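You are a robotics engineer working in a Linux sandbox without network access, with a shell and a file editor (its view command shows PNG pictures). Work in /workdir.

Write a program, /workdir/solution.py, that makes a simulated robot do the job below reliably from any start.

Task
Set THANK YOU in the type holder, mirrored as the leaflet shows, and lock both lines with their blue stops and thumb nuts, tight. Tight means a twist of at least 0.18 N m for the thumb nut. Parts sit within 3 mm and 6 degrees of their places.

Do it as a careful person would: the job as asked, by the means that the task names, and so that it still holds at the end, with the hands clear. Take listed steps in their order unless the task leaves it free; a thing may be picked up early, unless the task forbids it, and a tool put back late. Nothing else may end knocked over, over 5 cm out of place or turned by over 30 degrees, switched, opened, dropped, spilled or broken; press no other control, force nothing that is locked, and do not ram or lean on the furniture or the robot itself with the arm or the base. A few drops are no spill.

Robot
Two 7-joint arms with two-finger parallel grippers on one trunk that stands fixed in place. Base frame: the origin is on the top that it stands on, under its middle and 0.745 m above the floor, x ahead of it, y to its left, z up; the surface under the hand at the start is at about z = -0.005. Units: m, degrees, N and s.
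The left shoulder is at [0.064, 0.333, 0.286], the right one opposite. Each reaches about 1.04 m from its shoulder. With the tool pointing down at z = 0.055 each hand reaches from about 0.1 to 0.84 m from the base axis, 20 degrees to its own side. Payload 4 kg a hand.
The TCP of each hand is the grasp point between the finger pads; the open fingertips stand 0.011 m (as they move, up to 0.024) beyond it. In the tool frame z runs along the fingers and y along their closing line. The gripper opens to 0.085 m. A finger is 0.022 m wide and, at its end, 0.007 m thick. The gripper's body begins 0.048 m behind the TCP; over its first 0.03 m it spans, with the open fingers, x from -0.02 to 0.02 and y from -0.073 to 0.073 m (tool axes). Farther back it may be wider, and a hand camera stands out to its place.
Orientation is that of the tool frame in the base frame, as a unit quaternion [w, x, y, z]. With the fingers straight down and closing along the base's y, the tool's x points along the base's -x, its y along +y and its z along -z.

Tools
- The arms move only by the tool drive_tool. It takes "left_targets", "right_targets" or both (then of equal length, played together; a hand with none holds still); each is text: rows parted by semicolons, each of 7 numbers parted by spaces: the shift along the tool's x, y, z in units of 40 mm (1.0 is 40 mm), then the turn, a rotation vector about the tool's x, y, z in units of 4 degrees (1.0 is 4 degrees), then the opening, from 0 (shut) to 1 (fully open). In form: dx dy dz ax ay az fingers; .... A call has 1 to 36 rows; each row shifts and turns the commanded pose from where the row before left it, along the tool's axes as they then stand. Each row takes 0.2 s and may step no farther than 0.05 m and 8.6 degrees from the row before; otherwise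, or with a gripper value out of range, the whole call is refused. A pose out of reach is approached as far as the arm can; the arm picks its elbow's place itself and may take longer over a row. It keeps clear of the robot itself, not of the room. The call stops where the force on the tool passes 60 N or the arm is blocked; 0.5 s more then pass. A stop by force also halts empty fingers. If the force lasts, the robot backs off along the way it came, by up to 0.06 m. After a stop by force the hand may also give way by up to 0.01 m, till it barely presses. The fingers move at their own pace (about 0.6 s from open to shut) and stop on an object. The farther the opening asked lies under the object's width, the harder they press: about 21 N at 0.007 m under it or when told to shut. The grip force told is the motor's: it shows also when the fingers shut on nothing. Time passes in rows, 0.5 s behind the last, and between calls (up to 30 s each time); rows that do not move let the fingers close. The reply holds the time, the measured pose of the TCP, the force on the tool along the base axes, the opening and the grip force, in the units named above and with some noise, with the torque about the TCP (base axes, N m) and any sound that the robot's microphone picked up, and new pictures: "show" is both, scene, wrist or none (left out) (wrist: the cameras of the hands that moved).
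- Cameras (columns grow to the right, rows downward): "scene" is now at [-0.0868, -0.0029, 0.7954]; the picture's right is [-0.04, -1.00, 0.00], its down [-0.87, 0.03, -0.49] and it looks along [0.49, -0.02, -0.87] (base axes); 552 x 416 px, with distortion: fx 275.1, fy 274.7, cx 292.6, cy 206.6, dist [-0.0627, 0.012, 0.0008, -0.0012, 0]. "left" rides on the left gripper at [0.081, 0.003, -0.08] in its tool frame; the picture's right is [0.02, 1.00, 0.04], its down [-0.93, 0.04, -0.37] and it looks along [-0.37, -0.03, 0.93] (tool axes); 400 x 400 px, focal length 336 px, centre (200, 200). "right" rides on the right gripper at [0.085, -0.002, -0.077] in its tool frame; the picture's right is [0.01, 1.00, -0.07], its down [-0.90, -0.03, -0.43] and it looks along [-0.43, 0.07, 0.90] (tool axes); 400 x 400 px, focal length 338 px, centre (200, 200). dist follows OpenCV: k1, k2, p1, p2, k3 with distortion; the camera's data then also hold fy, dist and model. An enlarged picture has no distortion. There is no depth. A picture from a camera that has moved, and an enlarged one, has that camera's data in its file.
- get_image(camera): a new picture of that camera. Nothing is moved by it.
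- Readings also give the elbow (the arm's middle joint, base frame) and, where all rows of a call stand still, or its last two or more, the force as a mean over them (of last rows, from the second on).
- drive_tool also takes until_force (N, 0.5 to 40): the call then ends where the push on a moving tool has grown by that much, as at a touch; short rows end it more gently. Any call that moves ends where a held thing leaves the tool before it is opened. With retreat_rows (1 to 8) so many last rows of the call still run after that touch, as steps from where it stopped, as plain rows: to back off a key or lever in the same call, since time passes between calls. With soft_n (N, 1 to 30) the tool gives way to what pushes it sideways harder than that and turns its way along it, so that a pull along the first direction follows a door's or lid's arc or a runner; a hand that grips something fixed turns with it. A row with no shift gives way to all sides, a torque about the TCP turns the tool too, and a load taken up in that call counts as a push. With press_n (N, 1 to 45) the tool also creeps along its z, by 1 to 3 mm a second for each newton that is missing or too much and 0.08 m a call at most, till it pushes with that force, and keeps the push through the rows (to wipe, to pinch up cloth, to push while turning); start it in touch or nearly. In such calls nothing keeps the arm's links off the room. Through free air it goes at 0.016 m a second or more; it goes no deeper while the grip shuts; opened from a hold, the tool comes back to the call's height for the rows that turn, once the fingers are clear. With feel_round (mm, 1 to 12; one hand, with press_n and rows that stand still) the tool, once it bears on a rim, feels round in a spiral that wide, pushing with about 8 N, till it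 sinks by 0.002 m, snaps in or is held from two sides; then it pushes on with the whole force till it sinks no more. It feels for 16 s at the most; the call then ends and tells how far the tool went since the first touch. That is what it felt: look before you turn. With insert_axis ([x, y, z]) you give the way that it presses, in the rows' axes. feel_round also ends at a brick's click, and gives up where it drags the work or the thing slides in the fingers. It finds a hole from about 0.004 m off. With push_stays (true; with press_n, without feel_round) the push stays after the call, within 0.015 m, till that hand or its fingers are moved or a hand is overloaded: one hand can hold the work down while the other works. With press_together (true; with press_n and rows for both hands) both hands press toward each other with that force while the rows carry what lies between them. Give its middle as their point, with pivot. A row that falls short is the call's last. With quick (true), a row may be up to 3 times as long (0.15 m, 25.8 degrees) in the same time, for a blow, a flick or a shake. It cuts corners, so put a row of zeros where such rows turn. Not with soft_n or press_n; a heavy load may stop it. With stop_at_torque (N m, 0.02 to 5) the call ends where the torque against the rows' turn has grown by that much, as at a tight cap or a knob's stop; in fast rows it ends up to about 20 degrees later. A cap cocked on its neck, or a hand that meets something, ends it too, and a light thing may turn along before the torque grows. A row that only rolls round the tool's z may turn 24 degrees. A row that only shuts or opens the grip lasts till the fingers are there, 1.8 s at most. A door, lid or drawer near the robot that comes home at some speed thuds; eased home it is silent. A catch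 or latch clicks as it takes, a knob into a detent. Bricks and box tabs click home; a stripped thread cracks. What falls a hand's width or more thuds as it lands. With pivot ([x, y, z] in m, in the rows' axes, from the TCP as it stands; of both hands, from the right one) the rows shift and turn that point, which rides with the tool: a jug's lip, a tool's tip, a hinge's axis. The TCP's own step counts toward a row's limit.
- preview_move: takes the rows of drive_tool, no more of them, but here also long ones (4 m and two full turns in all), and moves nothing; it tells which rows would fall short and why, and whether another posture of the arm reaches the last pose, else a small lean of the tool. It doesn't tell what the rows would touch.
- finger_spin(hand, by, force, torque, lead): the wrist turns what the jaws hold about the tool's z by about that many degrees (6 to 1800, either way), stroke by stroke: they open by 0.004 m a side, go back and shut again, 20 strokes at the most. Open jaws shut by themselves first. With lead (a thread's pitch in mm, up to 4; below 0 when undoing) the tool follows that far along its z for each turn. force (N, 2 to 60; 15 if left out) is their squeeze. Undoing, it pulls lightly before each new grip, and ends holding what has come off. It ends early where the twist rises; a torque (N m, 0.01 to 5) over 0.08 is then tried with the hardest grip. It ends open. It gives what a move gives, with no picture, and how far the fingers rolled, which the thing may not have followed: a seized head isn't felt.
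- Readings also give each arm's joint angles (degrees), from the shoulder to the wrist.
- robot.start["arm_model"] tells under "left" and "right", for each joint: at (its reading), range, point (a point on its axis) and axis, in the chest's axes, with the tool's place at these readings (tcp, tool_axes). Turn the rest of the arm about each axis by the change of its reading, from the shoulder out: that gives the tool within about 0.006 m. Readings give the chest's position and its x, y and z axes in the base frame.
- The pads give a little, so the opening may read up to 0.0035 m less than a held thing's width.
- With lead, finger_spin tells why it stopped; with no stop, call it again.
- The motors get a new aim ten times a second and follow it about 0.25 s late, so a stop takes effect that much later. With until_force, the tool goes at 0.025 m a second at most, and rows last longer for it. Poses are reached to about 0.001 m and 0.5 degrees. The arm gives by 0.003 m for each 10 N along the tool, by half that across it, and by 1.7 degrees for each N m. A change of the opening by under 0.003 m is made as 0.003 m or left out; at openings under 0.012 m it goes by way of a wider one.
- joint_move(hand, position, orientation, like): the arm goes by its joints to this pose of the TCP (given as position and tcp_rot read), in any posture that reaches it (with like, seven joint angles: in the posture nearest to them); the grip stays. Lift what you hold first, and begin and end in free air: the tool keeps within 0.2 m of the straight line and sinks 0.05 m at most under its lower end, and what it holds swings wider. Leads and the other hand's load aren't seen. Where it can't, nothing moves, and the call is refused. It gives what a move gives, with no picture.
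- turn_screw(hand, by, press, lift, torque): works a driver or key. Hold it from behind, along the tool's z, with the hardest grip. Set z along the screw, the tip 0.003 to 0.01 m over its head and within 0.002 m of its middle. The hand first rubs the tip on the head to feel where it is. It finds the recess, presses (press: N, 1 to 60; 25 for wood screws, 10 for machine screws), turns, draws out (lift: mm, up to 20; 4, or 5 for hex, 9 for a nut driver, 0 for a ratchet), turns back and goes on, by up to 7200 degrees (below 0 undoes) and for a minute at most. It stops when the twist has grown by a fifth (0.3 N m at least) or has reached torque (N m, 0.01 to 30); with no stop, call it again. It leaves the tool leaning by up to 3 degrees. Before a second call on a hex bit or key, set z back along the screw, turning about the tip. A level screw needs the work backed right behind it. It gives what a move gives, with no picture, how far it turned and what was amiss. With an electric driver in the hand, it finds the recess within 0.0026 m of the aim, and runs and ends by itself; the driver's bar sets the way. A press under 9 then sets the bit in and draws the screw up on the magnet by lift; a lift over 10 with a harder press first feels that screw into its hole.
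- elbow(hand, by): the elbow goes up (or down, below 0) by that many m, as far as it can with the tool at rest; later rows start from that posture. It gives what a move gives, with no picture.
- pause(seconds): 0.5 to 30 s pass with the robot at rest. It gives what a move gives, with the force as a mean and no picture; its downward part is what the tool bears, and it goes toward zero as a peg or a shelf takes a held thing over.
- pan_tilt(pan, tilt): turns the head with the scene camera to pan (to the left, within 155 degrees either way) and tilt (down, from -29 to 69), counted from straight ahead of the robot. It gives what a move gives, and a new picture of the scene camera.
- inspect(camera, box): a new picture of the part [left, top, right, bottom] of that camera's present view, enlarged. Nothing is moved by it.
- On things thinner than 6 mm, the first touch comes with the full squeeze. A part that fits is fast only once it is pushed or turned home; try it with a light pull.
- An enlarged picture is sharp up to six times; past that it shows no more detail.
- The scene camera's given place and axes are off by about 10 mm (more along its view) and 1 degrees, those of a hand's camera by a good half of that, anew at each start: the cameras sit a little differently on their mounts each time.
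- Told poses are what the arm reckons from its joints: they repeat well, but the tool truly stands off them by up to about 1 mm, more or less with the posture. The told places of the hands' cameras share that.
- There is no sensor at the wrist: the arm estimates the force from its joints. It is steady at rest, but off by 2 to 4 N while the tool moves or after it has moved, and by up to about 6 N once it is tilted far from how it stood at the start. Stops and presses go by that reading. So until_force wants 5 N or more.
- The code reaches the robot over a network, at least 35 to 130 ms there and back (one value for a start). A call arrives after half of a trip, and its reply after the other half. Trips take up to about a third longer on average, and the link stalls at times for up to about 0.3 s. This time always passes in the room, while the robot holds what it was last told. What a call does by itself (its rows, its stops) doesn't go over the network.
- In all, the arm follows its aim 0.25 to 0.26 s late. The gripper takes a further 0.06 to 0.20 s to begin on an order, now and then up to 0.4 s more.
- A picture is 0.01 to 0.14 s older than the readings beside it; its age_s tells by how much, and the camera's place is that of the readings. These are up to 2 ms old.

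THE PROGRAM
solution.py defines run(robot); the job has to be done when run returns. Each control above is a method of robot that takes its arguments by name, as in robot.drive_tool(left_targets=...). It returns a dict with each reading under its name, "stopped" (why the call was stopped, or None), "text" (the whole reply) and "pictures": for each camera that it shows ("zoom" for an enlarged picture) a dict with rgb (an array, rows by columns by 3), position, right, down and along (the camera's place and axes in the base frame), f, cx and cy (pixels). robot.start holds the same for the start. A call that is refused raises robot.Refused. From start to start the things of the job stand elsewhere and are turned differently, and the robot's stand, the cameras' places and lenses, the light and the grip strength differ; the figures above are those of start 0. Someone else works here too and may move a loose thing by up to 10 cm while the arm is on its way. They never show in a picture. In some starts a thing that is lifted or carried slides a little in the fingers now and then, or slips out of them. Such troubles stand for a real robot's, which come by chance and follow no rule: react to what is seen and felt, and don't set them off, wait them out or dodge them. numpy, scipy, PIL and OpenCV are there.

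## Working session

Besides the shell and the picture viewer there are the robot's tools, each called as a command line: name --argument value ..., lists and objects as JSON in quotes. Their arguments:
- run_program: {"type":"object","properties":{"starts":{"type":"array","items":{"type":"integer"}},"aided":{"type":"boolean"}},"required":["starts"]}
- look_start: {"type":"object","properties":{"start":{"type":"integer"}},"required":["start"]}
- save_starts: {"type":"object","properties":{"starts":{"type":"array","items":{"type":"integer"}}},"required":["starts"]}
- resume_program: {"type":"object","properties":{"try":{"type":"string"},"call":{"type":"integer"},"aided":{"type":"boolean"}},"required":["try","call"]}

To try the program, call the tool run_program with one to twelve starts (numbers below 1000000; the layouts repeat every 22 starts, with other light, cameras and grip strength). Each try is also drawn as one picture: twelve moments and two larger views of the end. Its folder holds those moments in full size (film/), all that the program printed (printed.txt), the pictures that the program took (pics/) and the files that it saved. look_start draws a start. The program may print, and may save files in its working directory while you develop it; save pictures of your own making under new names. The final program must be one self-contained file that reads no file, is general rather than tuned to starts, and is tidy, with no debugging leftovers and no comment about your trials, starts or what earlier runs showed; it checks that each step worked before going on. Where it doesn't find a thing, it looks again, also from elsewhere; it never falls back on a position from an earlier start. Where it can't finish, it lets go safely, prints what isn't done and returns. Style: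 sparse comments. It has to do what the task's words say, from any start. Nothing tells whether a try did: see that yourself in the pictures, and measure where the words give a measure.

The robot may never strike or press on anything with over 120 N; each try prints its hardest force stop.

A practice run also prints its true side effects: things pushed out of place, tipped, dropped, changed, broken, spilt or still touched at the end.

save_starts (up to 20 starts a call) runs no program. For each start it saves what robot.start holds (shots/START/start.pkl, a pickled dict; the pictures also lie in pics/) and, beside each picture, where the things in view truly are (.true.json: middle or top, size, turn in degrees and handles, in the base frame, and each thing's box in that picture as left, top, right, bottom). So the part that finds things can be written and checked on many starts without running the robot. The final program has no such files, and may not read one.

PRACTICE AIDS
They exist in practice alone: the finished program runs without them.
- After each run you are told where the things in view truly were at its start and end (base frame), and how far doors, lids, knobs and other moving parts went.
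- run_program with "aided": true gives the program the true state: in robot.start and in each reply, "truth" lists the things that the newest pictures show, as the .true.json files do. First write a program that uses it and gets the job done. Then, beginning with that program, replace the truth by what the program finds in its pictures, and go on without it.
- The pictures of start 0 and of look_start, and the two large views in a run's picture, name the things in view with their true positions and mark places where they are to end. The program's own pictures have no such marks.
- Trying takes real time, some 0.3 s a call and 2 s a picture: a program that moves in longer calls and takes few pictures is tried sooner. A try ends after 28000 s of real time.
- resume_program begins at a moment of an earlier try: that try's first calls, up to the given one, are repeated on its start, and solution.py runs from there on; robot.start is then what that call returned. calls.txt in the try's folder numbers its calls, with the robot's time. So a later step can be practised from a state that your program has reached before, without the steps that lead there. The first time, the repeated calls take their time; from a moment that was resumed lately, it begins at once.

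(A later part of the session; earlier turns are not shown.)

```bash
        if abs(part.pose[2, 2]) < 0.5 and any(eye @ part.pose[:3, 2] > 0.3 for eye in eyes):
            turned = part.pose @ frame(axes=turn(X if abs(part.pose[2, 0]) < 0.5 else Y, [90, 180, 270]))
            part.pose = min(turned, key=lambda pose: max(eye @ pose[:3, 2] for eye in eyes))
        part.circled = True
        return part

    def find(self, shape, last_seen):
        """A loose part of that shape, or else a letter that could be it."""
        world = self.world

        def candidates():
            loose = world.loose_parts()
            return ([part for part in loose if part.shape is shape and part.legible]
                    or [part for part in loose if not part.legible and shape.name in LETTERS])

        searches = self.searches(candidates, last_seen)
        while True:
            if not candidates() and next(searches, None) is None:
                raise Unfinished(f"no {shape.name} was found")
            part = min(candidates(), default=None, key=lambda part: (
                part.circled, round(abs(part.shape.half[0] - shape.half[0]) / MM), length(part.place - last_seen)))
            if part and (part.legible or part.circled):
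                return part
            if part:
                self.read_letter(part)

    def searches(self, found, last_seen):
        """Ever wider searches for a missing part."""
        world = self.world
        for point in apply(world.holder, np.outer([-20, -60, -100, -140], X * MM) + 8 * MM * Z):
            if length((point - last_seen)[:2]) < 0.07 and self.look(point, [0.22, 0.26]):
                view = self.close_up(point, 0.06).behind(world.part_boxes())
                for spot in point + CUBE[1::3] * [0.013, 0.026, 0] @ world.holder[:3, :3].T:
                    if not found():
                        self.note(recognise([view], spot, world.shapes.values()))
                yield True
        yield self.survey(found, self.likely_cells(1) * (length(world.map.cells - last_seen) < 0.16), 0.36)
        yield self.survey(found, self.likely_cells(0.2), 0.42)
        for arm in sorted(self.arms, key=lambda arm: arm is not self.arm):
            self.use(arm)
            for part in world.loose_parts():
                if not found() and self.look(part.place, [0.22, 0.28]):
                    self.note(recognise([self.close_up(part.place)], part.place, world.shapes.values()))
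            yield self.survey(found, self.likely_cells(0.2), 0.32)

    def holder_in(self, view):
        """The holder's pose as a close-up from the working arm shows it."""
        holder = self.arm.holder
        fits = [self.world.holder_model.fit([view], holder @ frame(shift * MM), [1.5, 1.5, 0.1, 0, 0, 0.1], (4, 3, 2))
                for shift in CUBE[1::3] * 1.2]
        best = max(fits, key=merit_of)
        return best.pose if best.share > 0.45 else holder

    def check_slot(self, slot, view, raised=0.0):
        """Whether a close-up shows the slot's part sitting in its place."""
        others = self.world.part_boxes(slot.part)
        place = shifted(self.holder_in(view.behind(self.world.part_boxes())) @ slot.pose, raised * Z)
        found = settle(slot.shape, [view.behind(others)], place)
        offset = view.at_height(found.place, place[2, 3]) - place[:3, 3]
        askew = angle_between(found.pose, place) * (slot.shape.name != "nut")
        return (found.share > 0.6 and length(offset) < 1.9 * MM and askew < 4.5
                and abs(found.place[2] - place[2, 3]) < 6 * MM)


def retry(step, times):
    for _ in range(times - 1):
        with suppress(Setback):
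            return step()
    return step()
E
sed -i 's/^    legible: bool = True$/    legible: bool = True\n    circled: bool = False/' dev/src/d_edges.py
cat > dev/src/j_job.py <<'E'


# ---------------------------------------------------------------- the job

TIGHT = 0.18
THREAD_LENGTH, THREAD_PITCH = 4.2 * MM, 0.85 * MM


class Job(Scout):
    """Takes each part to its place and tightens the nuts."""

    def __init__(self, robot):
        super().__init__(robot)
        self.held = self.plan = None
        self.last_seen = None

    def work(self):
        self.get_bearings()
        slots = self.world.slots
        self.complete([slot for slot in slots if slot.shape.name not in ("stop", "nut")])
        self.complete([slot for slot in slots if slot.shape.name != "nut"])
        self.complete(slots)

    def complete(self, slots):
        """Fills the slots in order, then looks them all over and mends what is amiss."""
        for _ in range(3):
            for slot in slots:
                self.last_seen = apply(self.world.holder, slot.pose[:3, 3])
                self.persist(lambda: slot.part or self.advance(slot), f"{slot} could not be set")
                if slot.shape.name == "nut":
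                    self.persist(lambda: slot.tight or self.tighten(slot), f"{slot} could not be tightened", 4)
            if self.audit():
                return
        raise Unfinished("parts do not stay in their places")

    def persist(self, step, complaint, tries=14):
        for _ in range(tries):
            try:
                if step():
                    return
            except (Setback, self.robot.Refused):
                self.recover()
        raise Unfinished(complaint)

    def audit(self):
        """Looks at every part that has been set; those that are not in place count as loose again."""
        world, fine = self.world, True
        doubtful = [slot for slot in world.slots if slot.part]
        self.arm.gap = 0.03
        for slant, end in itertools.product((0, 0.3, -0.3), (-45 * MM, -115 * MM)):
            near = [slot for slot in doubtful if abs(slot.pose[0, 3] - end) < 0.045]
            target = apply(world.holder, [end, 0, 0.01])
            if near and self.look(target, [0.24, 0.28], world.holder[:3, :3] @ [slant, 0.1, -1]):
                view = self.close_up(target, 0.06)
                doubtful = [slot for slot in doubtful if slot not in near or not self.check_slot(slot, view)]
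        for slot in doubtful:
            slot.part, slot.tight, fine = None, False, False
        return fine

    def advance(self, slot):
        """Makes one move toward filling a slot, and tells if it is filled."""
        world = self.world
        later = [other for other in world.slots[world.slots.index(slot):] if other.part and other.line == slot.line]
        if later:
            if later[-1].tight:
                raise Unfinished(f"{slot} is out of place in a locked line")
            part, later[-1].part = later[-1].part, None
            return self.move(part, lambda part: world.plan_relay(part, self.arm))
        part = self.find(slot.shape, self.last_seen)
        return self.move(part, lambda part: self.choose_plan(part, slot))

    def choose_plan(self, part, slot):
        """Straight into the slot if that is easy enough, else by way of a free spot."""
        straight, ideal = self.world.plan_setting(part, slot, self.arm)
        if not ideal:
            raise Unfinished(f"no hand can get to the place of {slot}")
        if straight and straight.cost < ideal.cost + 30 + 100 * part.relays:
            return straight
        return self.world.plan_relay(part, ideal.arm) or straight

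    def move(self, part, planner):
        self.last_seen = part.place
        plan = planner(part)
        if not plan:
            return self.make_room(part)
        for _ in range(4):
            self.use(plan.arm)
            part = self.approach(part, plan)
            gaps = [plan.width, plan.width + PICK_PLAY]
            around = self.world.obstacles(self.arm, part)
            if min(around.clearance(part.pose @ plan.grip, finger_balls(gap)) for gap in gaps) > 0:
                break
            plan = planner(part)
            if not plan:
                return False
            if plan.arm is self.arm and angle_between(part.pose @ plan.grip, self.arm.aim) < 15:
                break
        else:
            return False
        self.pick(part, plan)
        return self.set_in() if plan.slot else self.put_down()

    def make_room(self, part):
        """Gets to know more of the table, or takes away the neighbour that blocks a part."""
        world = self.world
        near = [other for other in world.loose_parts() if 0 < length(other.place - part.place) < 0.07]
        for other in sorted(near, key=lambda other: length(other.place - part.place)):
            if world.plan_relay(other, self.arm):
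                return self.move(other, lambda other: world.plan_relay(other, self.arm))
        self.forget(part)
        between = np.mean([arm.base for arm in self.arms], 0) + 0.3 * X
        self.survey(lambda: False, 1.0 * (length(world.map.cells - between) < 0.2), 0.42)
        return False

    def approach(self, part, plan):
        """Brings the open hand over a part and measures from two sides where it is now."""
        arm, world, views = self.arm, self.world, []
        arm.gap = plan.width + PICK_PLAY
        grip, around = part.pose @ plan.grip, world.obstacles(arm)
        first = next((tool for tool in grip @ OVERLOOKS if np.isfinite(strain(arm.base, tool))
                      and around.arm_clearance(arm.base, tool, arm.gap) > 0.012
                      and around.clearance(tool, finger_balls(arm.gap)) > 0.01), None)
        try:
            for tool in [first] * (first is not None) + [grip @ BACK_OFF]:
                arm.drive([tool]) if views else self.travel(tool)
                views.insert(0, self.close_up(part.place).behind(world.part_boxes(part)))
        except Setback:
            world.failures.append((arm, grip))
            raise
        found = recognise(views, part.place, world.shapes.values(), part)
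        if not found or found.shape is not part.shape or angle_between(found.pose, part.pose) > 20:
            self.forget(part)
            self.note(found)
            raise Setback(f"the {part.shape.name} is not as it was")
        part.pose = found.pose
        return part

    def reach_in(self, tool):
        """Lowers the open fingers round a part."""
        self.arm.drive([tool @ frame(-0.03 * Z)], step=0.015, swing=5)
        self.arm.drive([tool], step=0.004, touching=True, until_force=9)
        if length((self.arm.pose - tool)[:3, 3]) > 2.5 * MM:
            self.world.failures.append((self.arm, tool))
            raise Setback("the fingers met something")

    def pick(self, part, plan):
        arm = self.arm
        self.reach_in(part.pose @ plan.grip)
        arm.set_gap(0)
        if abs(arm.opening - plan.width) > 3.5 * MM:
            self.world.failures.append((arm, arm.pose))
            raise Setback(f"the {part.shape.name} is not between the fingers")
        self.forget(part)
        self.held, self.plan = part, plan
        plan.grip = plan.grip @ frame(apply(inverse(part.pose @ plan.grip), arm.pose[:3, 3]) * [1, 0, 1])
        self.lift()

    def lift(self):
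        self.arm.drive([shifted(self.arm.aim, 0.04 * Z)], step=0.012)

    def carry(self, pose):
        """Takes the held part through free air to a pose."""
        hull = apply(inverse(self.plan.grip), self.held.shape.hull[::2])
        self.travel(pose @ self.plan.grip, np.column_stack([hull, np.zeros(len(hull))]))

    def check_hold(self):
        """Measures how the held part sits in the fingers, and gives the close-up."""
        arm, plan, shape = self.arm, self.plan, self.held.shape
        if arm.opening < plan.width - 4 * MM:
            raise Setback(f"the {shape.name} slipped out")
        expected, axes = arm.pose @ inverse(plan.grip), arm.pose[:3, :3]
        view = self.close_up(expected[:3, 3] - 0.012 * Z)
        found = shape.fit([view], expected, [0.15, 1, 0.15, 0.1, 0.3, 0.1], axes=axes)
        edges = EdgeMap(view, found.place, 0.012)
        turned = [edges.slide(shape, frame(expected[:3, 3], tilt @ expected[:3, :3]), unit(view.eye - found.place))
                  for tilt in turn(axes[:, 1], np.arange(-32, 33, 4))]
        slid = max((shape.fit([view], guess.pose, [3, 1, 3, 0.1, 5, 0.1], axes=axes)
                    for guess in [found, *sorted(turned, key=merit_of)[-4:]]), key=merit_of)
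        if slid.merit > 1.08 * found.merit:
            found = slid
        if found.share < 0.55:
            raise Setback(f"the {shape.name} sits askew in the fingers")
        plan.grip = inverse(found.pose) @ arm.pose
        return view.behind(moved(found.pose, shape.boxes) + self.world.part_boxes())

    def set_in(self):
        """Takes the held part into its slot, and tells if it is seen there afterwards."""
        arm, world, plan, slot = self.arm, self.world, self.plan, self.plan.slot
        on_stud = slot.shape.name in ("stop", "nut")
        raised = THREAD_LENGTH * (slot.shape.name == "nut")
        gap = frame(-2.5 * MM * X * (not on_stud))
        height = 0.029 - 2 * raised
        self.carry(shifted(arm.holder @ gap @ plan.goal, 0.05 * Z))
        self.last_seen = apply(arm.holder, slot.pose[:3, 3])
        for trial in np.array([(0, 0, 0), (-1.3, 0, 0), (1.3, 0, 0), (0, 1, 0), (0, -1, 0)]) * MM:
            arm.drive([shifted(arm.holder @ gap @ plan.goal, height * Z) @ plan.grip], step=0.012, swing=4)
            holder = self.holder_in(self.check_hold())
            if not world.fits(arm, plan):
                raise Setback(f"the {slot.shape.name} has slid too far in the fingers")
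            tool = holder @ shifted(gap, trial) @ plan.goal @ plan.grip
            arm.drive([shifted(tool, (height - 3 * MM) * Z)], step=0.008, swing=4)
            if self.lower(tool, raised, on_stud):
                break
            self.lift_to(tool[2, 3] + height)
        else:
            raise Setback(f"{slot} does not go in")
        if not on_stud:
            home = shifted(holder @ plan.goal, 0.4 * MM * Z) @ plan.grip
            arm.drive([home, shifted(home, -MM * Z)], step=0.001, touching=True)
        part, part.pose = self.held, world.holder @ slot.pose
        self.release(RELEASE_PLAY)
        slot.part = part
        if not self.check_slot(slot, self.close_up(part.place), raised):
            slot.part = None
        return slot.part

    def lower(self, tool, raised, firmly):
        """Lowers the held part till it bears on something, and tells if it is all the way down."""
        depth = -1.5 * MM if firmly else 0.4 * MM
        self.arm.drive([shifted(tool, depth * Z)], step=0.0015, touching=True, until_force=6)
        return self.arm.pose[2, 3] - tool[2, 3] < raised + 2 * MM

    def lift_to(self, z):
        self.arm.drive([shifted(self.arm.aim, max(z - self.arm.aim[2, 3], 0) * Z)], step=0.012)

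    def put_down(self):
        """Puts the held part on the table, to be taken up anew."""
        arm, plan, part = self.arm, self.plan, self.held
        self.carry(shifted(plan.goal, 0.04 * Z))
        self.last_seen = plan.goal[:3, 3]
        with suppress(Setback):
            self.check_hold()
        arm.drive([shifted(plan.goal, 0.014 * Z) @ plan.grip], step=0.01, swing=4)
        self.lower(plan.goal @ plan.grip, 0, True)
        part.pose, part.circled = plan.goal, False
        part.relays += 1
        self.release(PICK_PLAY)
        return False

    def release(self, play):
        self.world.parts.append(self.held)
        self.held = None
        self.arm.set_gap(self.arm.opening + play)
        self.arm.drive([self.arm.aim @ BACK_OFF], step=0.012)

    def recover(self):
        """Gets the working hand empty and clear of things after a step went wrong."""
        arm, world = self.arm, self.world
        for _ in range(3):
            with suppress(Setback, self.robot.Refused):
                if self.held and arm.opening < 6 * MM:
                    self.held, self.last_seen = None, arm.pose[:3, 3] * [1, 1, 0]
                if not self.held:
                    if arm.pose[2, 3] < world.table + 0.075:
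                        arm.set_gap(max(arm.gap, arm.opening + RELEASE_PLAY * (arm.gap == 0)))
                    return self.lift_to(world.table + 0.1)
                self.lift_to(world.table + 0.1)
                plan = world.plan_rest(arm, arm, self.held, self.plan.grip[None], np.zeros(1), self.plan.width)
                self.plan = plan or Plan(0, arm, self.plan.grip, self.plan.width, self.held.pose)
                return self.put_down()

    def twist(self, axis, readings):
        """The twist that the hand feels about an upright axis through a point."""
        arm, values = self.arm, []
        for k in range(readings):
            if k:
                arm.read(self.robot.pause(seconds=0.5))
            values.append(arm.torque[2] + np.cross(arm.pose[:3, 3] - axis, arm.force)[2])
        return np.mean(values)

    def stroke(self, nut, plan, start, end, readings=1):
        """Grips a nut and turns it. The twist that is let go with it is the twist that it bore."""
        def arc(first, last, sink):
            shares = np.linspace(0, 1, int(abs(last - first) / 8) + 2)
            return frame(-sink * np.outer(shares, Z), turn(Z, first + shares * (last - first)))[1:]

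        arm = self.arm
        now = bearing((inverse(nut) @ arm.aim @ inverse(plan.grip))[:, 0])
        arm.drive(nut @ arc(now, start, 0) @ plan.grip, swing=8.4)
        arm.set_gap(0)
        if abs(arm.opening - plan.width) > 3.5 * MM:
            raise Setback("the nut is not between the fingers")
        arm.drive(nut @ arc(start, end, THREAD_PITCH * (start - end) / 360) @ plan.grip, swing=8.4, touching=True)
        loaded = self.twist(nut[:3, 3], readings)
        arm.set_gap(plan.width + SPIN_PLAY)
        return loaded - self.twist(nut[:3, 3], readings)

    def tighten(self, slot):
        """Runs a nut down in short strokes, till it bears the twist that counts as tight."""
        plan = self.world.plan_strokes(slot, self.arm)
        if not plan:
            raise Unfinished(f"no hand can turn {slot}")
        self.use(plan.arm)
        arm, (start, end) = self.arm, plan.goal
        arm.gap = plan.width + SPIN_PLAY
        self.travel(arm.holder @ slot.pose @ plan.grip @ frame(-0.03 * Z))
        nut = self.holder_in(self.close_up(slot.part.place).behind(self.world.part_boxes())) @ slot.pose
        self.reach_in(nut @ plan.grip)
        turned = 0
        while turned < 2.2 * 360 * THREAD_LENGTH / THREAD_PITCH and not slot.tight:
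            turned += start - end
            if self.stroke(nut, plan, start, end) > 0.6 * TIGHT:
                self.stroke(nut, plan, start, end)
                twists = [self.stroke(nut, plan, angle / 2, -angle / 2, 4) for angle in (9, 12, 15)]
                slot.tight = max(twists) > TIGHT + 0.02
        arm.drive([arm.aim @ BACK_OFF], step=0.012)
        return slot.tight

    def stand_clear(self):
        if self.arm:
            self.recover()
            with suppress(Setback, self.robot.Refused):
                polar = to_polar(self.arm.base, self.arm.aim)
                polar[1:5] = 0.4, TALLEST + 0.1, 0, 0
                self.travel(from_polar(self.arm.base, polar))

    def undone(self):
        slots = self.world.slots
        return ([f"{slot} is not set" for slot in slots if not slot.part]
                + [f"{slot} is not tight" for slot in slots if slot.shape.name == "nut" and not slot.tight]
                or ["nothing is set"])


def run(robot):
    job = Job(robot)
    try:
        job.work()
        print("THANK YOU is set and both lines are locked.")
    except (Unfinished, Setback, robot.Refused) as reason:
        print(f"Stopped because {reason}. Not done: {'; '.join(job.undone())}.")
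    finally:
        job.stand_clear()
E
python3 - <<'E'
p='dev/src/h_plan.py';s=open(p).read()
s=s.replace("OVERLOOK = frame([-0.03, 0, -0.1])","OVERLOOKS = frame([(-0.035, 0, -0.09), (-0.02, 0.04, -0.08), (-0.02, -0.04, -0.08), (0, 0, -0.12), (0.04, 0, -0.09)])")
a=s.index("    def place_costs");b=s.index("    def plan_setting")
s=s[:a]+'''    def round_slot(self, arm, slot, part=None):
        """The obstacles at a slot. The fingers keep off the line, however it stands across its channel."""
        obstacles = self.obstacles(arm, part)
        if slot.shape.name != "nut":
            obstacles.boxes += [(self.holder @ other.pose, other.shape.half + 3 * MM * Y)
                                for other in self.slots if other.part and other.line == slot.line]
        return obstacles

    def fits(self, arm, plan):
        """Whether a part can still be set as it now sits in the fingers."""
        tool, obstacles = self.holder @ plan.goal @ plan.grip, self.round_slot(arm, plan.slot)
        return (obstacles.clearance(tool, finger_balls(plan.width)) > -0.7 * MM
                and obstacles.arm_clearance(arm.base, tool, plan.width) > 3 * MM)

    def place_costs(self, arm, slot, tools, width, part):
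        """For each grip: the cost of setting a part in a slot, and its pose in the holder."""
        goals = slot.pose @ slot.shape.symmetries
        costs = self.costs(arm, self.holder @ goals[:, None] @ tools, [width, width + RELEASE_PLAY],
                           self.round_slot(arm, slot, part), 0.5)
        return costs.min(0), goals[costs.argmin(0)]

'''+s[b:]
open(p,'w').write(s)
E
sed -i 's/^    circled: bool = False$/    circled: bool = False\n    relays: int = 0/' dev/src/d_edges.py
cat > dev/t11.py <<'E'
exec(open('/workdir/dev/t5.py').read().split('def job')[0])
from truth import truth
def sim(st):
    start=pickle.load(open(f'shots/{st}/start.pkl','rb'));R=type('R',(),dict(start=start));arms=[Arm(R,'left'),Arm(R,'right')];w=World(arms)
    T={(t['name'],tuple(np.round(t['centre'][:2],2))):t for k in range(st,85,22) for t in truth(k)}
    for f in glob.glob(f'runs/00[89]_start{st}/data.pkl'): T.update({(t['name'],tuple(np.round(t['centre'][:2],2))):t for t in pickle.load(open(f,'rb'))['truth'].values()})
    T=list(T.values());L=[t for t in T if t['name']=='leaflet'];w.table=min(t['foot_top_z'][0] for t in T)
    w.scale=np.mean([t['size'][0]/46.5 for t in T if t['name']=='end stop'] or [.96]);H=spot_holder(View(start['pictures']['scene']),[0.25,0,0.012],0.7,0.004)[0][1];H[2,3]=w.table+.0183*w.scale
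    w.holder=H;w.holder_model=holder_model(w.scale);w.shapes=make_shapes(w.scale);w.slots=make_slots(w.shapes,w.scale)
    for l in L: w.leaflet+=leaflet_boxes(frame([*l['centre'][:2],w.table],turn(Z,l['yaw']))@frame([0,-l['size'][1]/2,0],turn(X,60)),l['size'][0])
    mid=apply(H,HOLDER_MIDDLE);w.map=TableMap(mid*[1,1,0]+w.table*Z);q=apply(inverse(H),w.map.cells)-HOLDER_MIDDLE;w.map.bare=(abs(q[...,0])<.45)&(q[...,1]>-.15)&(q[...,1]<.3)
    for t in T:
        n=nm(t['name'])
        if n in w.shapes and not any(length(p.place-t['centre'])<.015 for p in w.parts):
            ax=turn(Z,t['yaw'])@turn(Y,t['tilt'] if t['tilt']>45 else 0);sh=w.shapes[n];w.parts.append(Sighting(sh,frame([*t['centre'][:2],t['foot_top_z'][0]-sh.foot(frame(axes=ax))],ax)))
    for a in arms: a.pose=from_polar(a.base,[110*a.sign,.4,.45,0,0,0]);a.elbow=elbow_up(a.base,a.pose)[1]
    J=Job.__new__(Job);J.world=w;J.arm=min(arms,key=lambda a:abs(length(mid-a.base)-.42));J.arm.holder=H;o=f'{st}:';t0=time.time()
    for slot in w.slots:
        c=[p for p in w.loose_parts() if p.shape is slot.shape];o+=' '+slot.shape.name[:2]
        if not c: p=Sighting(slot.shape,H);w.parts.append(p);o+='?'
        else:
            p=c[0]
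            for k in range(4):
                try: pl=J.choose_plan(p,slot)
                except Unfinished: o+='!!UNREACH';break
                if not pl: o+='!!NONE';break
                J.arm=pl.arm;pl.arm.holder=H;g=(H@pl.goal if pl.slot else pl.goal);a,b=lean_of(p.pose@pl.grip),lean_of(g@pl.grip)
                o+=('' if pl.slot else '~')+pl.arm.side[0]+(f'({a:.0f},{b:.0f})' if a+b>1 else '')
                w.parts.remove(p)
                if plan_route(pl.arm.base,shifted(p.pose@pl.grip,.04*Z),shifted(g@pl.grip,.05*Z),w.obstacles(pl.arm),pl.width) is None: o+='!!ROUTE'
                w.parts.append(p)
                if pl.slot: break
                p.pose=pl.goal;p.relays+=1
        p.pose=H@slot.pose;slot.part=p
        if slot.shape.name=='nut':
            pl=w.plan_strokes(slot,J.arm);o+=f'[{pl.arm.side[0]}{lean_of(pl.grip):.0f} {np.ptp(pl.goal)}]' if pl else '!!SPIN'
    return o+f' {time.time()-t0:.0f}s'
if __name__=='__main__':
    from multiprocessing import Pool
    for o in Pool(2).imap(sim,[int(a) for a in sys.argv[1:]] or range(22)): print(o,flush=True)
E
OMP_NUM_THREADS=1 python3 dev/t11.py
```

```text
/workdir/dev/src/h_plan.py:25: RuntimeWarning: Mean of empty slice.
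  touched = (abs(x - x.mean() - shift) < FINGER_HALF_WIDTH) & (z < z.min() + depth - MM)
numpy/_core/_methods.py:144: RuntimeWarning: invalid value encountered in scalar divide
  ret = ret.dtype.type(ret / rcount)
/workdir/dev/src/h_plan.py:25: RuntimeWarning: Mean of empty slice.
  touched = (abs(x - x.mean() - shift) < FINGER_HALF_WIDTH) & (z < z.min() + depth - MM)
numpy/_core/_methods.py:144: RuntimeWarning: invalid value encountered in scalar divide
  ret = ret.dtype.type(ret / rcount)
multiprocessing.pool.RemoteTraceback: 
"""
Traceback (most recent call last):
  File "/workdir/dev/t11.py", line 24, in sim
    try: pl=J.choose_plan(p,slot)
            ~~~~~~~~~~~~~^^^^^^^^
  File "/workdir/dev/src/j_job.py", line 74, in choose_plan
    straight, ideal = self.world.plan_setting(part, slot, self.arm)
                      ~~~~~~~~~~~~~~~~~~~~~~~^^^^^^^^^^^^^^^^^^^^^^
  File "/workdir/dev/src/h_plan.py", line 187, in plan_setting
    grips, plans, ideals = self.grips(slot.shape), [], []
                           ~~~~~~~~~~^^^^^^^^^^^^
  File "/workdir/dev/src/h_plan.py", line 97, in grips
    self._grips[key] = Grips(shape, across)
                       ~~~~~^^^^^^^^^^^^^^^
  File "/workdir/dev/src/h_plan.py", line 25, in __init__
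    touched = (abs(x - x.mean() - shift) < FINGER_HALF_WIDTH) & (z < z.min() + depth - MM)
                                                                     ~~~~~^^
ValueError: zero-size array to reduction operation minimum which has no identity
"""

The above exception was the direct cause of the following exception:

Traceback (most recent call last):
  File "/workdir/dev/t11.py", line 40, in <module>
    for o in Pool(2).imap(sim,[int(a) for a in sys.argv[1:]] or range(22)): print(o,flush=True)
             ~~~~~~~~~~~~^^^^^^^^^^^^^^^^^^^^^^^^^^^^^^^^^^^^^^^^^^^^^^^^^
ValueError: zero-size array to reduction operation minimum which has no identity
```

```bash
cd /workdir && ls -la dev dev/src && wc -l dev/src/*.py && cat dev/src/a_*.py dev/src/b_*.py dev/src/c_*.py
```

```text
dev:
total 11552
drwxr-xr-x 3 agent agent    4096 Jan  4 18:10 .
drwxr-xr-x 7 agent agent    4096 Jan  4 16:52 ..
-rw-r--r-- 1 agent agent 1500585 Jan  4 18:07 a.png
-rw-r--r-- 1 agent agent 2614951 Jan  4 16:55 b.png
-rw-r--r-- 1 agent agent    2364 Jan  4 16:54 base.py
-rw-r--r-- 1 agent agent     626 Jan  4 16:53 cat.py
-rw-r--r-- 1 agent agent    3917 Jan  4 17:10 collect.py
-rw-r--r-- 1 agent agent     881 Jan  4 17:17 dv.py
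-rw-r--r-- 1 agent agent    1610 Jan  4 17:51 exp.py
-rw-r--r-- 1 agent agent    3580 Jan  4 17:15 exp0.py
-rw-r--r-- 1 agent agent    1420 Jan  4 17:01 kin_test.py
-rw-r--r-- 1 agent agent 2822074 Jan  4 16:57 m0.png
-rw-r--r-- 1 agent agent 2324993 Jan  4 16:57 m1.png
-rw-r--r-- 1 agent agent 2458155 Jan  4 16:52 m2.png
-rw-r--r-- 1 agent agent     594 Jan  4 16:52 mont.py
drwxr-xr-x 2 agent agent    4096 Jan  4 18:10 src
-rw-r--r-- 1 agent agent     732 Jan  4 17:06 t1.py
-rw-r--r-- 1 agent agent    1869 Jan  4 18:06 t10.py
-rw-r--r-- 1 agent agent    3124 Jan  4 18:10 t11.py
-rw-r--r-- 1 agent agent    3484 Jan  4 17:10 t2.py
-rw-r--r-- 1 agent agent    1113 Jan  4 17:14 t3.py
-rw-r--r-- 1 agent agent    3459 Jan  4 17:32 t4.py
-rw-r--r-- 1 agent agent    1843 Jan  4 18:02 t5.py
-rw-r--r-- 1 agent agent    1169 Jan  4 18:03 t6.py
-rw-r--r-- 1 agent agent    1418 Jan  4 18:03 t7.py
-rw-r--r-- 1 agent agent    1788 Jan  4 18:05 t8.py
-rw-r--r-- 1 agent agent    1983 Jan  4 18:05 t9.py
-rw-r--r-- 1 agent agent    1553 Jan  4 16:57 top.py
-rw-r--r-- 1 agent agent     575 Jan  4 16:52 truth.py

dev/src:
total 116
drwxr-xr-x 2 agent agent  4096 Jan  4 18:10 .
drwxr-xr-x 3 agent agent  4096 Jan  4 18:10 ..
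-rw-r--r-- 1 agent agent  3252 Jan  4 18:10 a_geo.py
-rw-r--r-- 1 agent agent  6696 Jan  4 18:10 b_kin.py
-rw-r--r-- 1 agent agent  3327 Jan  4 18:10 c_view.py
-rw-r--r-- 1 agent agent  7595 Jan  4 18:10 d_edges.py
-rw-r--r-- 1 agent agent  5911 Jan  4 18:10 e_holder.py
-rw-r--r-- 1 agent agent  7454 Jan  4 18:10 f_parts.py
-rw-r--r-- 1 agent agent  5927 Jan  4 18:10 f_room.py
-rw-r--r-- 1 agent agent  7986 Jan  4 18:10 g_arm.py
-rw-r--r-- 1 agent agent 14102 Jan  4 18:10 h_plan.py
-rw-r--r-- 1 agent agent 16752 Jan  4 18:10 i_look.py
-rw-r--r-- 1 agent agent 15879 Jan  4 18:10 j_job.py
  109 dev/src/a_geo.py
  133 dev/src/b_kin.py
   78 dev/src/c_view.py
  147 dev/src/d_edges.py
  113 dev/src/e_holder.py
  145 dev/src/f_parts.py
  119 dev/src/f_room.py
  161 dev/src/g_arm.py
  264 dev/src/h_plan.py
  316 dev/src/i_look.py
  332 dev/src/j_job.py
 1917 total
"""Sets THANK YOU in the type holder and locks both lines with stops and thumb nuts."""

import copy
import itertools
from contextlib import suppress
from dataclasses import dataclass

import cv2
import numpy as np
from scipy import ndimage
from scipy.optimize import least_squares
from scipy.spatial.transform import Rotation

MM = 0.001
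X, Y, Z = np.eye(3)
CUBE = np.array(list(itertools.product((-1, 0, 1), repeat=3)))


# ---------------------------------------------------------------- geometry

def turn(axis, degrees):
    """Rotation matrix, or a stack of them, about an axis."""
    vector = np.multiply.outer(np.radians(degrees), axis)
    return Rotation.from_rotvec(vector).as_matrix()


def frame(position=(0, 0, 0), axes=np.eye(3)):
    """Homogeneous pose, or a stack of them."""
    position, axes = np.asarray(position, float), np.asarray(axes, float)
    pose = np.zeros(np.broadcast_shapes(position.shape[:-1], axes.shape[:-2]) + (4, 4))
    pose[..., :3, :3], pose[..., :3, 3], pose[..., 3, 3] = axes, position, 1
    return pose


def nudge(step):
    """Small pose change from a shift in m and a rotation vector in radians."""
    return frame(step[:3], cv2.Rodrigues(np.array(step[3:6], float))[0])


def inverse(pose):
    return np.linalg.inv(pose)


def apply(pose, points):
    points = np.asarray(points, float)
    if points.ndim == 1:
        return pose[..., :3, :3] @ points + pose[..., :3, 3]
    return points @ np.swapaxes(pose[..., :3, :3], -1, -2) + pose[..., None, :3, 3]


def shifted(pose, vector):
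    return frame(vector) @ pose


def length(vector):
    return np.linalg.norm(vector, axis=-1)


def unit(vector):
    return vector / np.maximum(length(vector), 1e-12)[..., None]


def wrap(degrees):
    return (degrees + 180) % 360 - 180


def bearing(vector):
    return np.degrees(np.arctan2(vector[..., 1], vector[..., 0]))


def angle_between(a, b):
    trace = np.sum(a[..., :3, :3] * b[..., :3, :3], axis=(-1, -2))
    return np.degrees(np.arccos(np.clip((trace - 1) / 2, -1, 1)))


def lean_of(tool):
    return np.degrees(np.arccos(np.clip(-tool[..., 2, 2], -1, 1)))


def pointing_down(heading):
    """Tool axes with the fingers down and the camera toward the heading."""
    return turn(Z, heading) @ np.diag([1.0, -1.0, -1.0])



def box(x, y, z, pose=np.eye(4)):
    """A box between the given bounds, as the pose of its middle and its half sizes."""
    bounds = np.array([x, y, z], float)
    return pose @ frame(bounds.mean(1)), np.ptp(bounds, axis=1) / 2


def rod_box(start, end, radius):
    axes = Rotation.align_vectors([end - start], [Z])[0].as_matrix()
    return frame((start + end) / 2, axes), np.array([radius, radius, length(end - start) / 2])


def moved(pose, boxes):
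    return [(pose @ middle, half) for middle, half in boxes]


def screened(points, eye, boxes):
    """Which points are hidden from the eye by the boxes."""
    hidden = np.zeros(points.shape[:-1], bool)
    for pose, half in boxes:
        start = (points - pose[:3, 3]) @ pose[:3, :3]
        way = (eye - points) @ pose[:3, :3] + 1e-12
        wall = np.sign(way) * (half - 0.05 * MM)
        hidden |= ((-wall - start) / way).max(-1).clip(0) < ((wall - start) / way).min(-1).clip(None, 1)
    return hidden

# ---------------------------------------------------------------- arm model

SHOULDER_Z, UPPER_ARM, FOREARM, HAND = 0.286, 0.4208, 0.3143, 0.3095
SPAN = (0.252, 0.729)
FULL_GAP, FINGER_HALF_WIDTH = 0.085, 0.011


def tip_reach(gap):
    """How far the fingertips stand beyond the TCP."""
    return np.sqrt(0.057 ** 2 - (gap / 2 - 0.0058) ** 2) - 0.0326


def finger_balls(gap):
    """The fingers as balls (x, y, z, radius) in the tool frame."""
    y, tip = gap / 2 / MM, tip_reach(gap) / MM
    balls = [(x, y + dy, tip - dz, 0) for x in (-11, 11) for dy in (0, 2.5, 5, 7.5) for dz in (0, 5, 9, 13, 17, 22)]
    balls += [(x, y + dy, tip, 0) for x in (-5.5, 0, 5.5) for dy in (0, 7.5)]
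    balls += [(x, y + 9, tip - dz, 5) for x in (-3, 3) for dz in (14, 22, 32)]
    balls = np.array(balls) * MM
    return np.concatenate([balls, balls * [1, -1, 1, 1]])


def hand_balls(gap):
    """Knuckles, gripper body, wrist and cameras as balls in the tool frame."""
    y = gap / 2 / MM
    balls = [(x, y + dy, -27, 12) for x in (-8, 8) for dy in (5, 20)]
    balls += [(0, 12, -66, 20), (0, min(53, y + 28), -58, 20), (0, 45, -85, 20), (50, 25, -160, 25)]
    balls += [(x, -side, z, radius) for x, side, z, radius in balls]
    balls += [(0, 0, z, 42) for z in (-110, -150, -190, -230, -270)]
    balls += [(0, 0, -310, 55), (88, 0, -92, 28), (55, 0, -120, 25)]
    return np.array(balls) * MM


def hand_screens(tool, gap):
    """Boxes round what the hand's camera sees of the gripper."""
    y, tip = gap / 2 + 0.5 * MM, tip_reach(gap)
    side = [box((-0.0115, 0.0115), (y, y + 0.008), (-0.015, tip + MM)),
            box((-0.011, 0.011), (y, y + 0.016), (-0.025, tip - 0.007)),
            box((-0.021, 0.021), (y - 0.003, y + 0.034), (-0.04, tip - 0.034)),
            box((-0.022, 0.022), (-MM, 0.075), (-0.08, -0.036))]
    return moved(tool, side) + moved(tool @ frame(axes=turn(Z, 180)), side)


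def elbow_up(base, tool):
    """Joint angles, elbow and wrist of an arm whose elbow is over its shoulder-wrist line."""
    shoulder = base + SHOULDER_Z * Z
    wrist = tool[..., :3, 3] - HAND * tool[..., :3, 2]
    way = wrist - shoulder
    cosine = (length(way) ** 2 - UPPER_ARM ** 2 - FOREARM ** 2) / (2 * UPPER_ARM * FOREARM)
    bend = np.arccos(np.clip(cosine, -1, 1))
    pitch = np.arctan2(length(way[..., :2]), way[..., 2])
    pitch -= np.arctan2(FOREARM * np.sin(bend), UPPER_ARM + FOREARM * np.cos(bend))
    swing, pitch, bend = bearing(way), np.degrees(pitch), np.degrees(bend)
    upper = turn(Z, swing) @ turn(Y, pitch)
    hand = np.swapaxes(upper @ turn(Y, bend), -1, -2) @ tool[..., :3, :3]
    twist = bearing(hand[..., :, 2])
    flex = np.degrees(np.arccos(np.clip(hand[..., 2, 2], -1, 1)))
    roll = np.degrees(np.arctan2(-hand[..., 2, 1], hand[..., 2, 0]))
    flip = abs(twist) > 90
    joints = np.stack([swing, pitch, 0 * swing, bend, wrap(twist + 180 * flip),
                       np.where(flip, -flex, flex), wrap(roll + 180 * flip)], -1)
    return joints, shoulder + UPPER_ARM * upper[..., :, 2], wrist


def to_polar(base, tool):
    """A tool pose as the wrist's swing and radius, the TCP's height, the lean and the heading."""
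    way = tool[..., :3, 3] - HAND * tool[..., :3, 2] - base
    swing = bearing(way)
    axes = turn(Z, -swing) @ tool[..., :3, :3]
    lean = unit(np.cross(-Z, axes[..., :, 2])) * lean_of(tool)[..., None]
    upright = Rotation.from_rotvec(-lean, degrees=True).as_matrix() @ axes
    return np.stack([swing, length(way[..., :2]), tool[..., 2, 3], lean[..., 0], lean[..., 1],
                     bearing(upright[..., :, 0])], -1)


def from_polar(base, polar):
    """The inverse of to_polar, with the radius drawn into the arm's span."""
    swing, radius, height, lean_x, lean_y, heading = np.moveaxis(np.asarray(polar, float), -1, 0)
    lean = Rotation.from_rotvec(np.stack([lean_x, lean_y, 0 * swing], -1), degrees=True)
    axes = turn(Z, swing) @ lean.as_matrix() @ pointing_down(heading)
    wrist_z = height - HAND * axes[..., 2, 2]
    near, far = (np.sqrt(np.maximum(span ** 2 - (wrist_z - SHOULDER_Z) ** 2, 0.01)) for span in SPAN)
    wrist = base + turn(Z, swing)[..., :, 0] * np.clip(radius, near, far)[..., None]
    return frame(wrist + wrist_z[..., None] * Z + HAND * axes[..., :, 2], axes)


def strain(base, tool):
    """A cost that grows toward the ends of the arm's reach and is infinite beyond them."""
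    joints, _, wrist = elbow_up(base, tool)
    span = length(wrist - base - SHOULDER_Z * Z)
    heading = abs(to_polar(base, tool)[..., 5])
    fine = ((span > SPAN[0] - 1e-6) & (span < SPAN[1] + 1e-6) & (heading < 150)
            & (abs(joints[..., 0]) < 150) & (abs(joints[..., 5]) < 112)
            & (length((wrist - base)[..., :2]) > 0.16))
    cost = (np.maximum(0.28 - span, 0) * 300 + np.maximum(span - 0.69, 0) * 200
            + np.maximum(heading - 100, 0) * 0.15)
    return np.where(fine, cost, np.inf)


class Obstacles:
    """The table, boxes (pose of the middle, half sizes) and rods (two ends and a radius)."""

    def __init__(self, table, boxes=(), rods=()):
        self.table, self.boxes, self.rods = table, list(boxes), list(rods)

    def near(self, point, radius):
        boxes = [item for item in self.boxes if Obstacles(-1, [item]).distance(point) < radius]
        rods = [item for item in self.rods if Obstacles(-1, [], [item]).distance(point) < radius]
        return Obstacles(self.table, boxes, rods)

    def distance(self, points):
        nearest = points[..., 2] - self.table
        for pose, half in self.boxes:
            beyond = abs((points - pose[:3, 3]) @ pose[:3, :3]) - half
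            outside = length(np.maximum(beyond, 0)) + np.minimum(beyond.max(-1), 0)
            nearest = np.minimum(nearest, outside)
        for start, end, radius in self.rods:
            share = np.clip((points - start) @ (end - start) / length(end - start) ** 2, 0, 1)
            nearest = np.minimum(nearest, length(points - start - share[..., None] * (end - start)) - radius)
        return nearest

    def clearance(self, tool, balls):
        return np.min(self.distance(apply(tool, balls[:, :3])) - balls[:, 3], -1)

    def arm_clearance(self, base, tool, gap):
        """Clearance of the arm and the hand, but for the fingers."""
        _, elbow, wrist = elbow_up(base, tool)
        shares = np.linspace(0, 1, 6)[:, None]
        fore = elbow[..., None, :] * (1 - shares) + wrist[..., None, :] * shares
        upper = elbow[..., None, :] * (1 - shares / 2) + (base + SHOULDER_Z * Z) * shares / 2
        links = self.distance(np.concatenate([fore, upper], -2)).min(-1) - 0.05
        return np.minimum(links, self.clearance(tool, hand_balls(gap)))

# ---------------------------------------------------------------- pictures

class View:
    """A picture with its camera. `fix` corrects the told camera pose, in the camera's axes."""

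    def __init__(self, picture, fix=np.eye(4), screens=()):
        self.rgb = np.asarray(picture["rgb"], np.uint8)
        self.height, self.width = self.rgb.shape[:2]
        axes = np.column_stack([picture[key] for key in ("right", "down", "along")])
        self.told = frame(picture["position"], Rotation.from_matrix(axes).as_matrix())
        self.focal = np.array([picture["f"], picture.get("fy", picture["f"])], float)
        self.centre = np.array([picture["cx"], picture["cy"]], float) - 0.5
        self.distortion = picture.get("dist")
        self.screens = list(screens)
        self._tones = {}
        self.correct(fix)

    def correct(self, fix):
        self.pose = self.told @ fix
        self.eye = self.pose[:3, 3]

    def behind(self, boxes, keep=True):
        """The same picture, with other things known to block the view."""
        view = copy.copy(self)
        view.screens = self.screens * keep + list(boxes)
        return view

    def project(self, points):
        local = (np.asarray(points) - self.eye) @ self.pose[:3, :3]
        flat = local[..., :2] / np.maximum(local[..., 2:], 1e-3)
        if self.distortion is not None:
            square = np.minimum(np.sum(flat ** 2, -1, keepdims=True), 2.5)
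            flat = flat * (1 + self.distortion[0] * square + self.distortion[1] * square ** 2)
        return self.centre + self.focal * flat

    def shows(self, pixels, margin=2):
        return np.all((pixels >= margin) & (pixels < [self.width - margin, self.height - margin]), -1)

    def sees(self, points, margin=4):
        return self.shows(self.project(points), margin) & ~screened(points, self.eye, self.screens)

    def rays(self, pixels):
        flat = (np.asarray(pixels, float) - self.centre) / self.focal
        return unit(np.concatenate([flat, np.ones_like(flat[..., :1])], -1)) @ self.pose[:3, :3].T

    def at_height(self, point, z):
        """Where the line of sight through a point has the height z."""
        ray = np.asarray(point) - self.eye
        return self.eye + ray * (z - self.eye[2]) / ray[..., 2:]

    def pixels_per_m(self, point):
        return self.focal[0] / max((point - self.eye) @ self.pose[:3, 2], 0.02)

    def tones(self, blur):
        """Smoothed logarithmic colours, in which an edge is as strong in shade as in light."""
        if blur not in self._tones:
            smooth = cv2.GaussianBlur(self.rgb.astype(np.float32), (0, 0), blur)
            self._tones[blur] = np.log(smooth + 40)
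        return self._tones[blur]

    def rectified(self, points):
        """The colours at a grid of points, and which of the points are in the picture."""
        pixels = self.project(points)
        return sample(self.rgb, pixels), self.shows(pixels)


def sample(image, pixels):
    pixels = np.clip(pixels, -9, 9999).astype(np.float32)
    return cv2.remap(image, pixels[..., 0], pixels[..., 1], cv2.INTER_LINEAR,
                     borderMode=cv2.BORDER_REPLICATE)


def level_grid(centre, half, step):
    ticks = np.arange(-half, half + step / 2, step)
    x, y = np.meshgrid(ticks, ticks)
    return np.stack([x, y, 0 * x], -1) + centre
```

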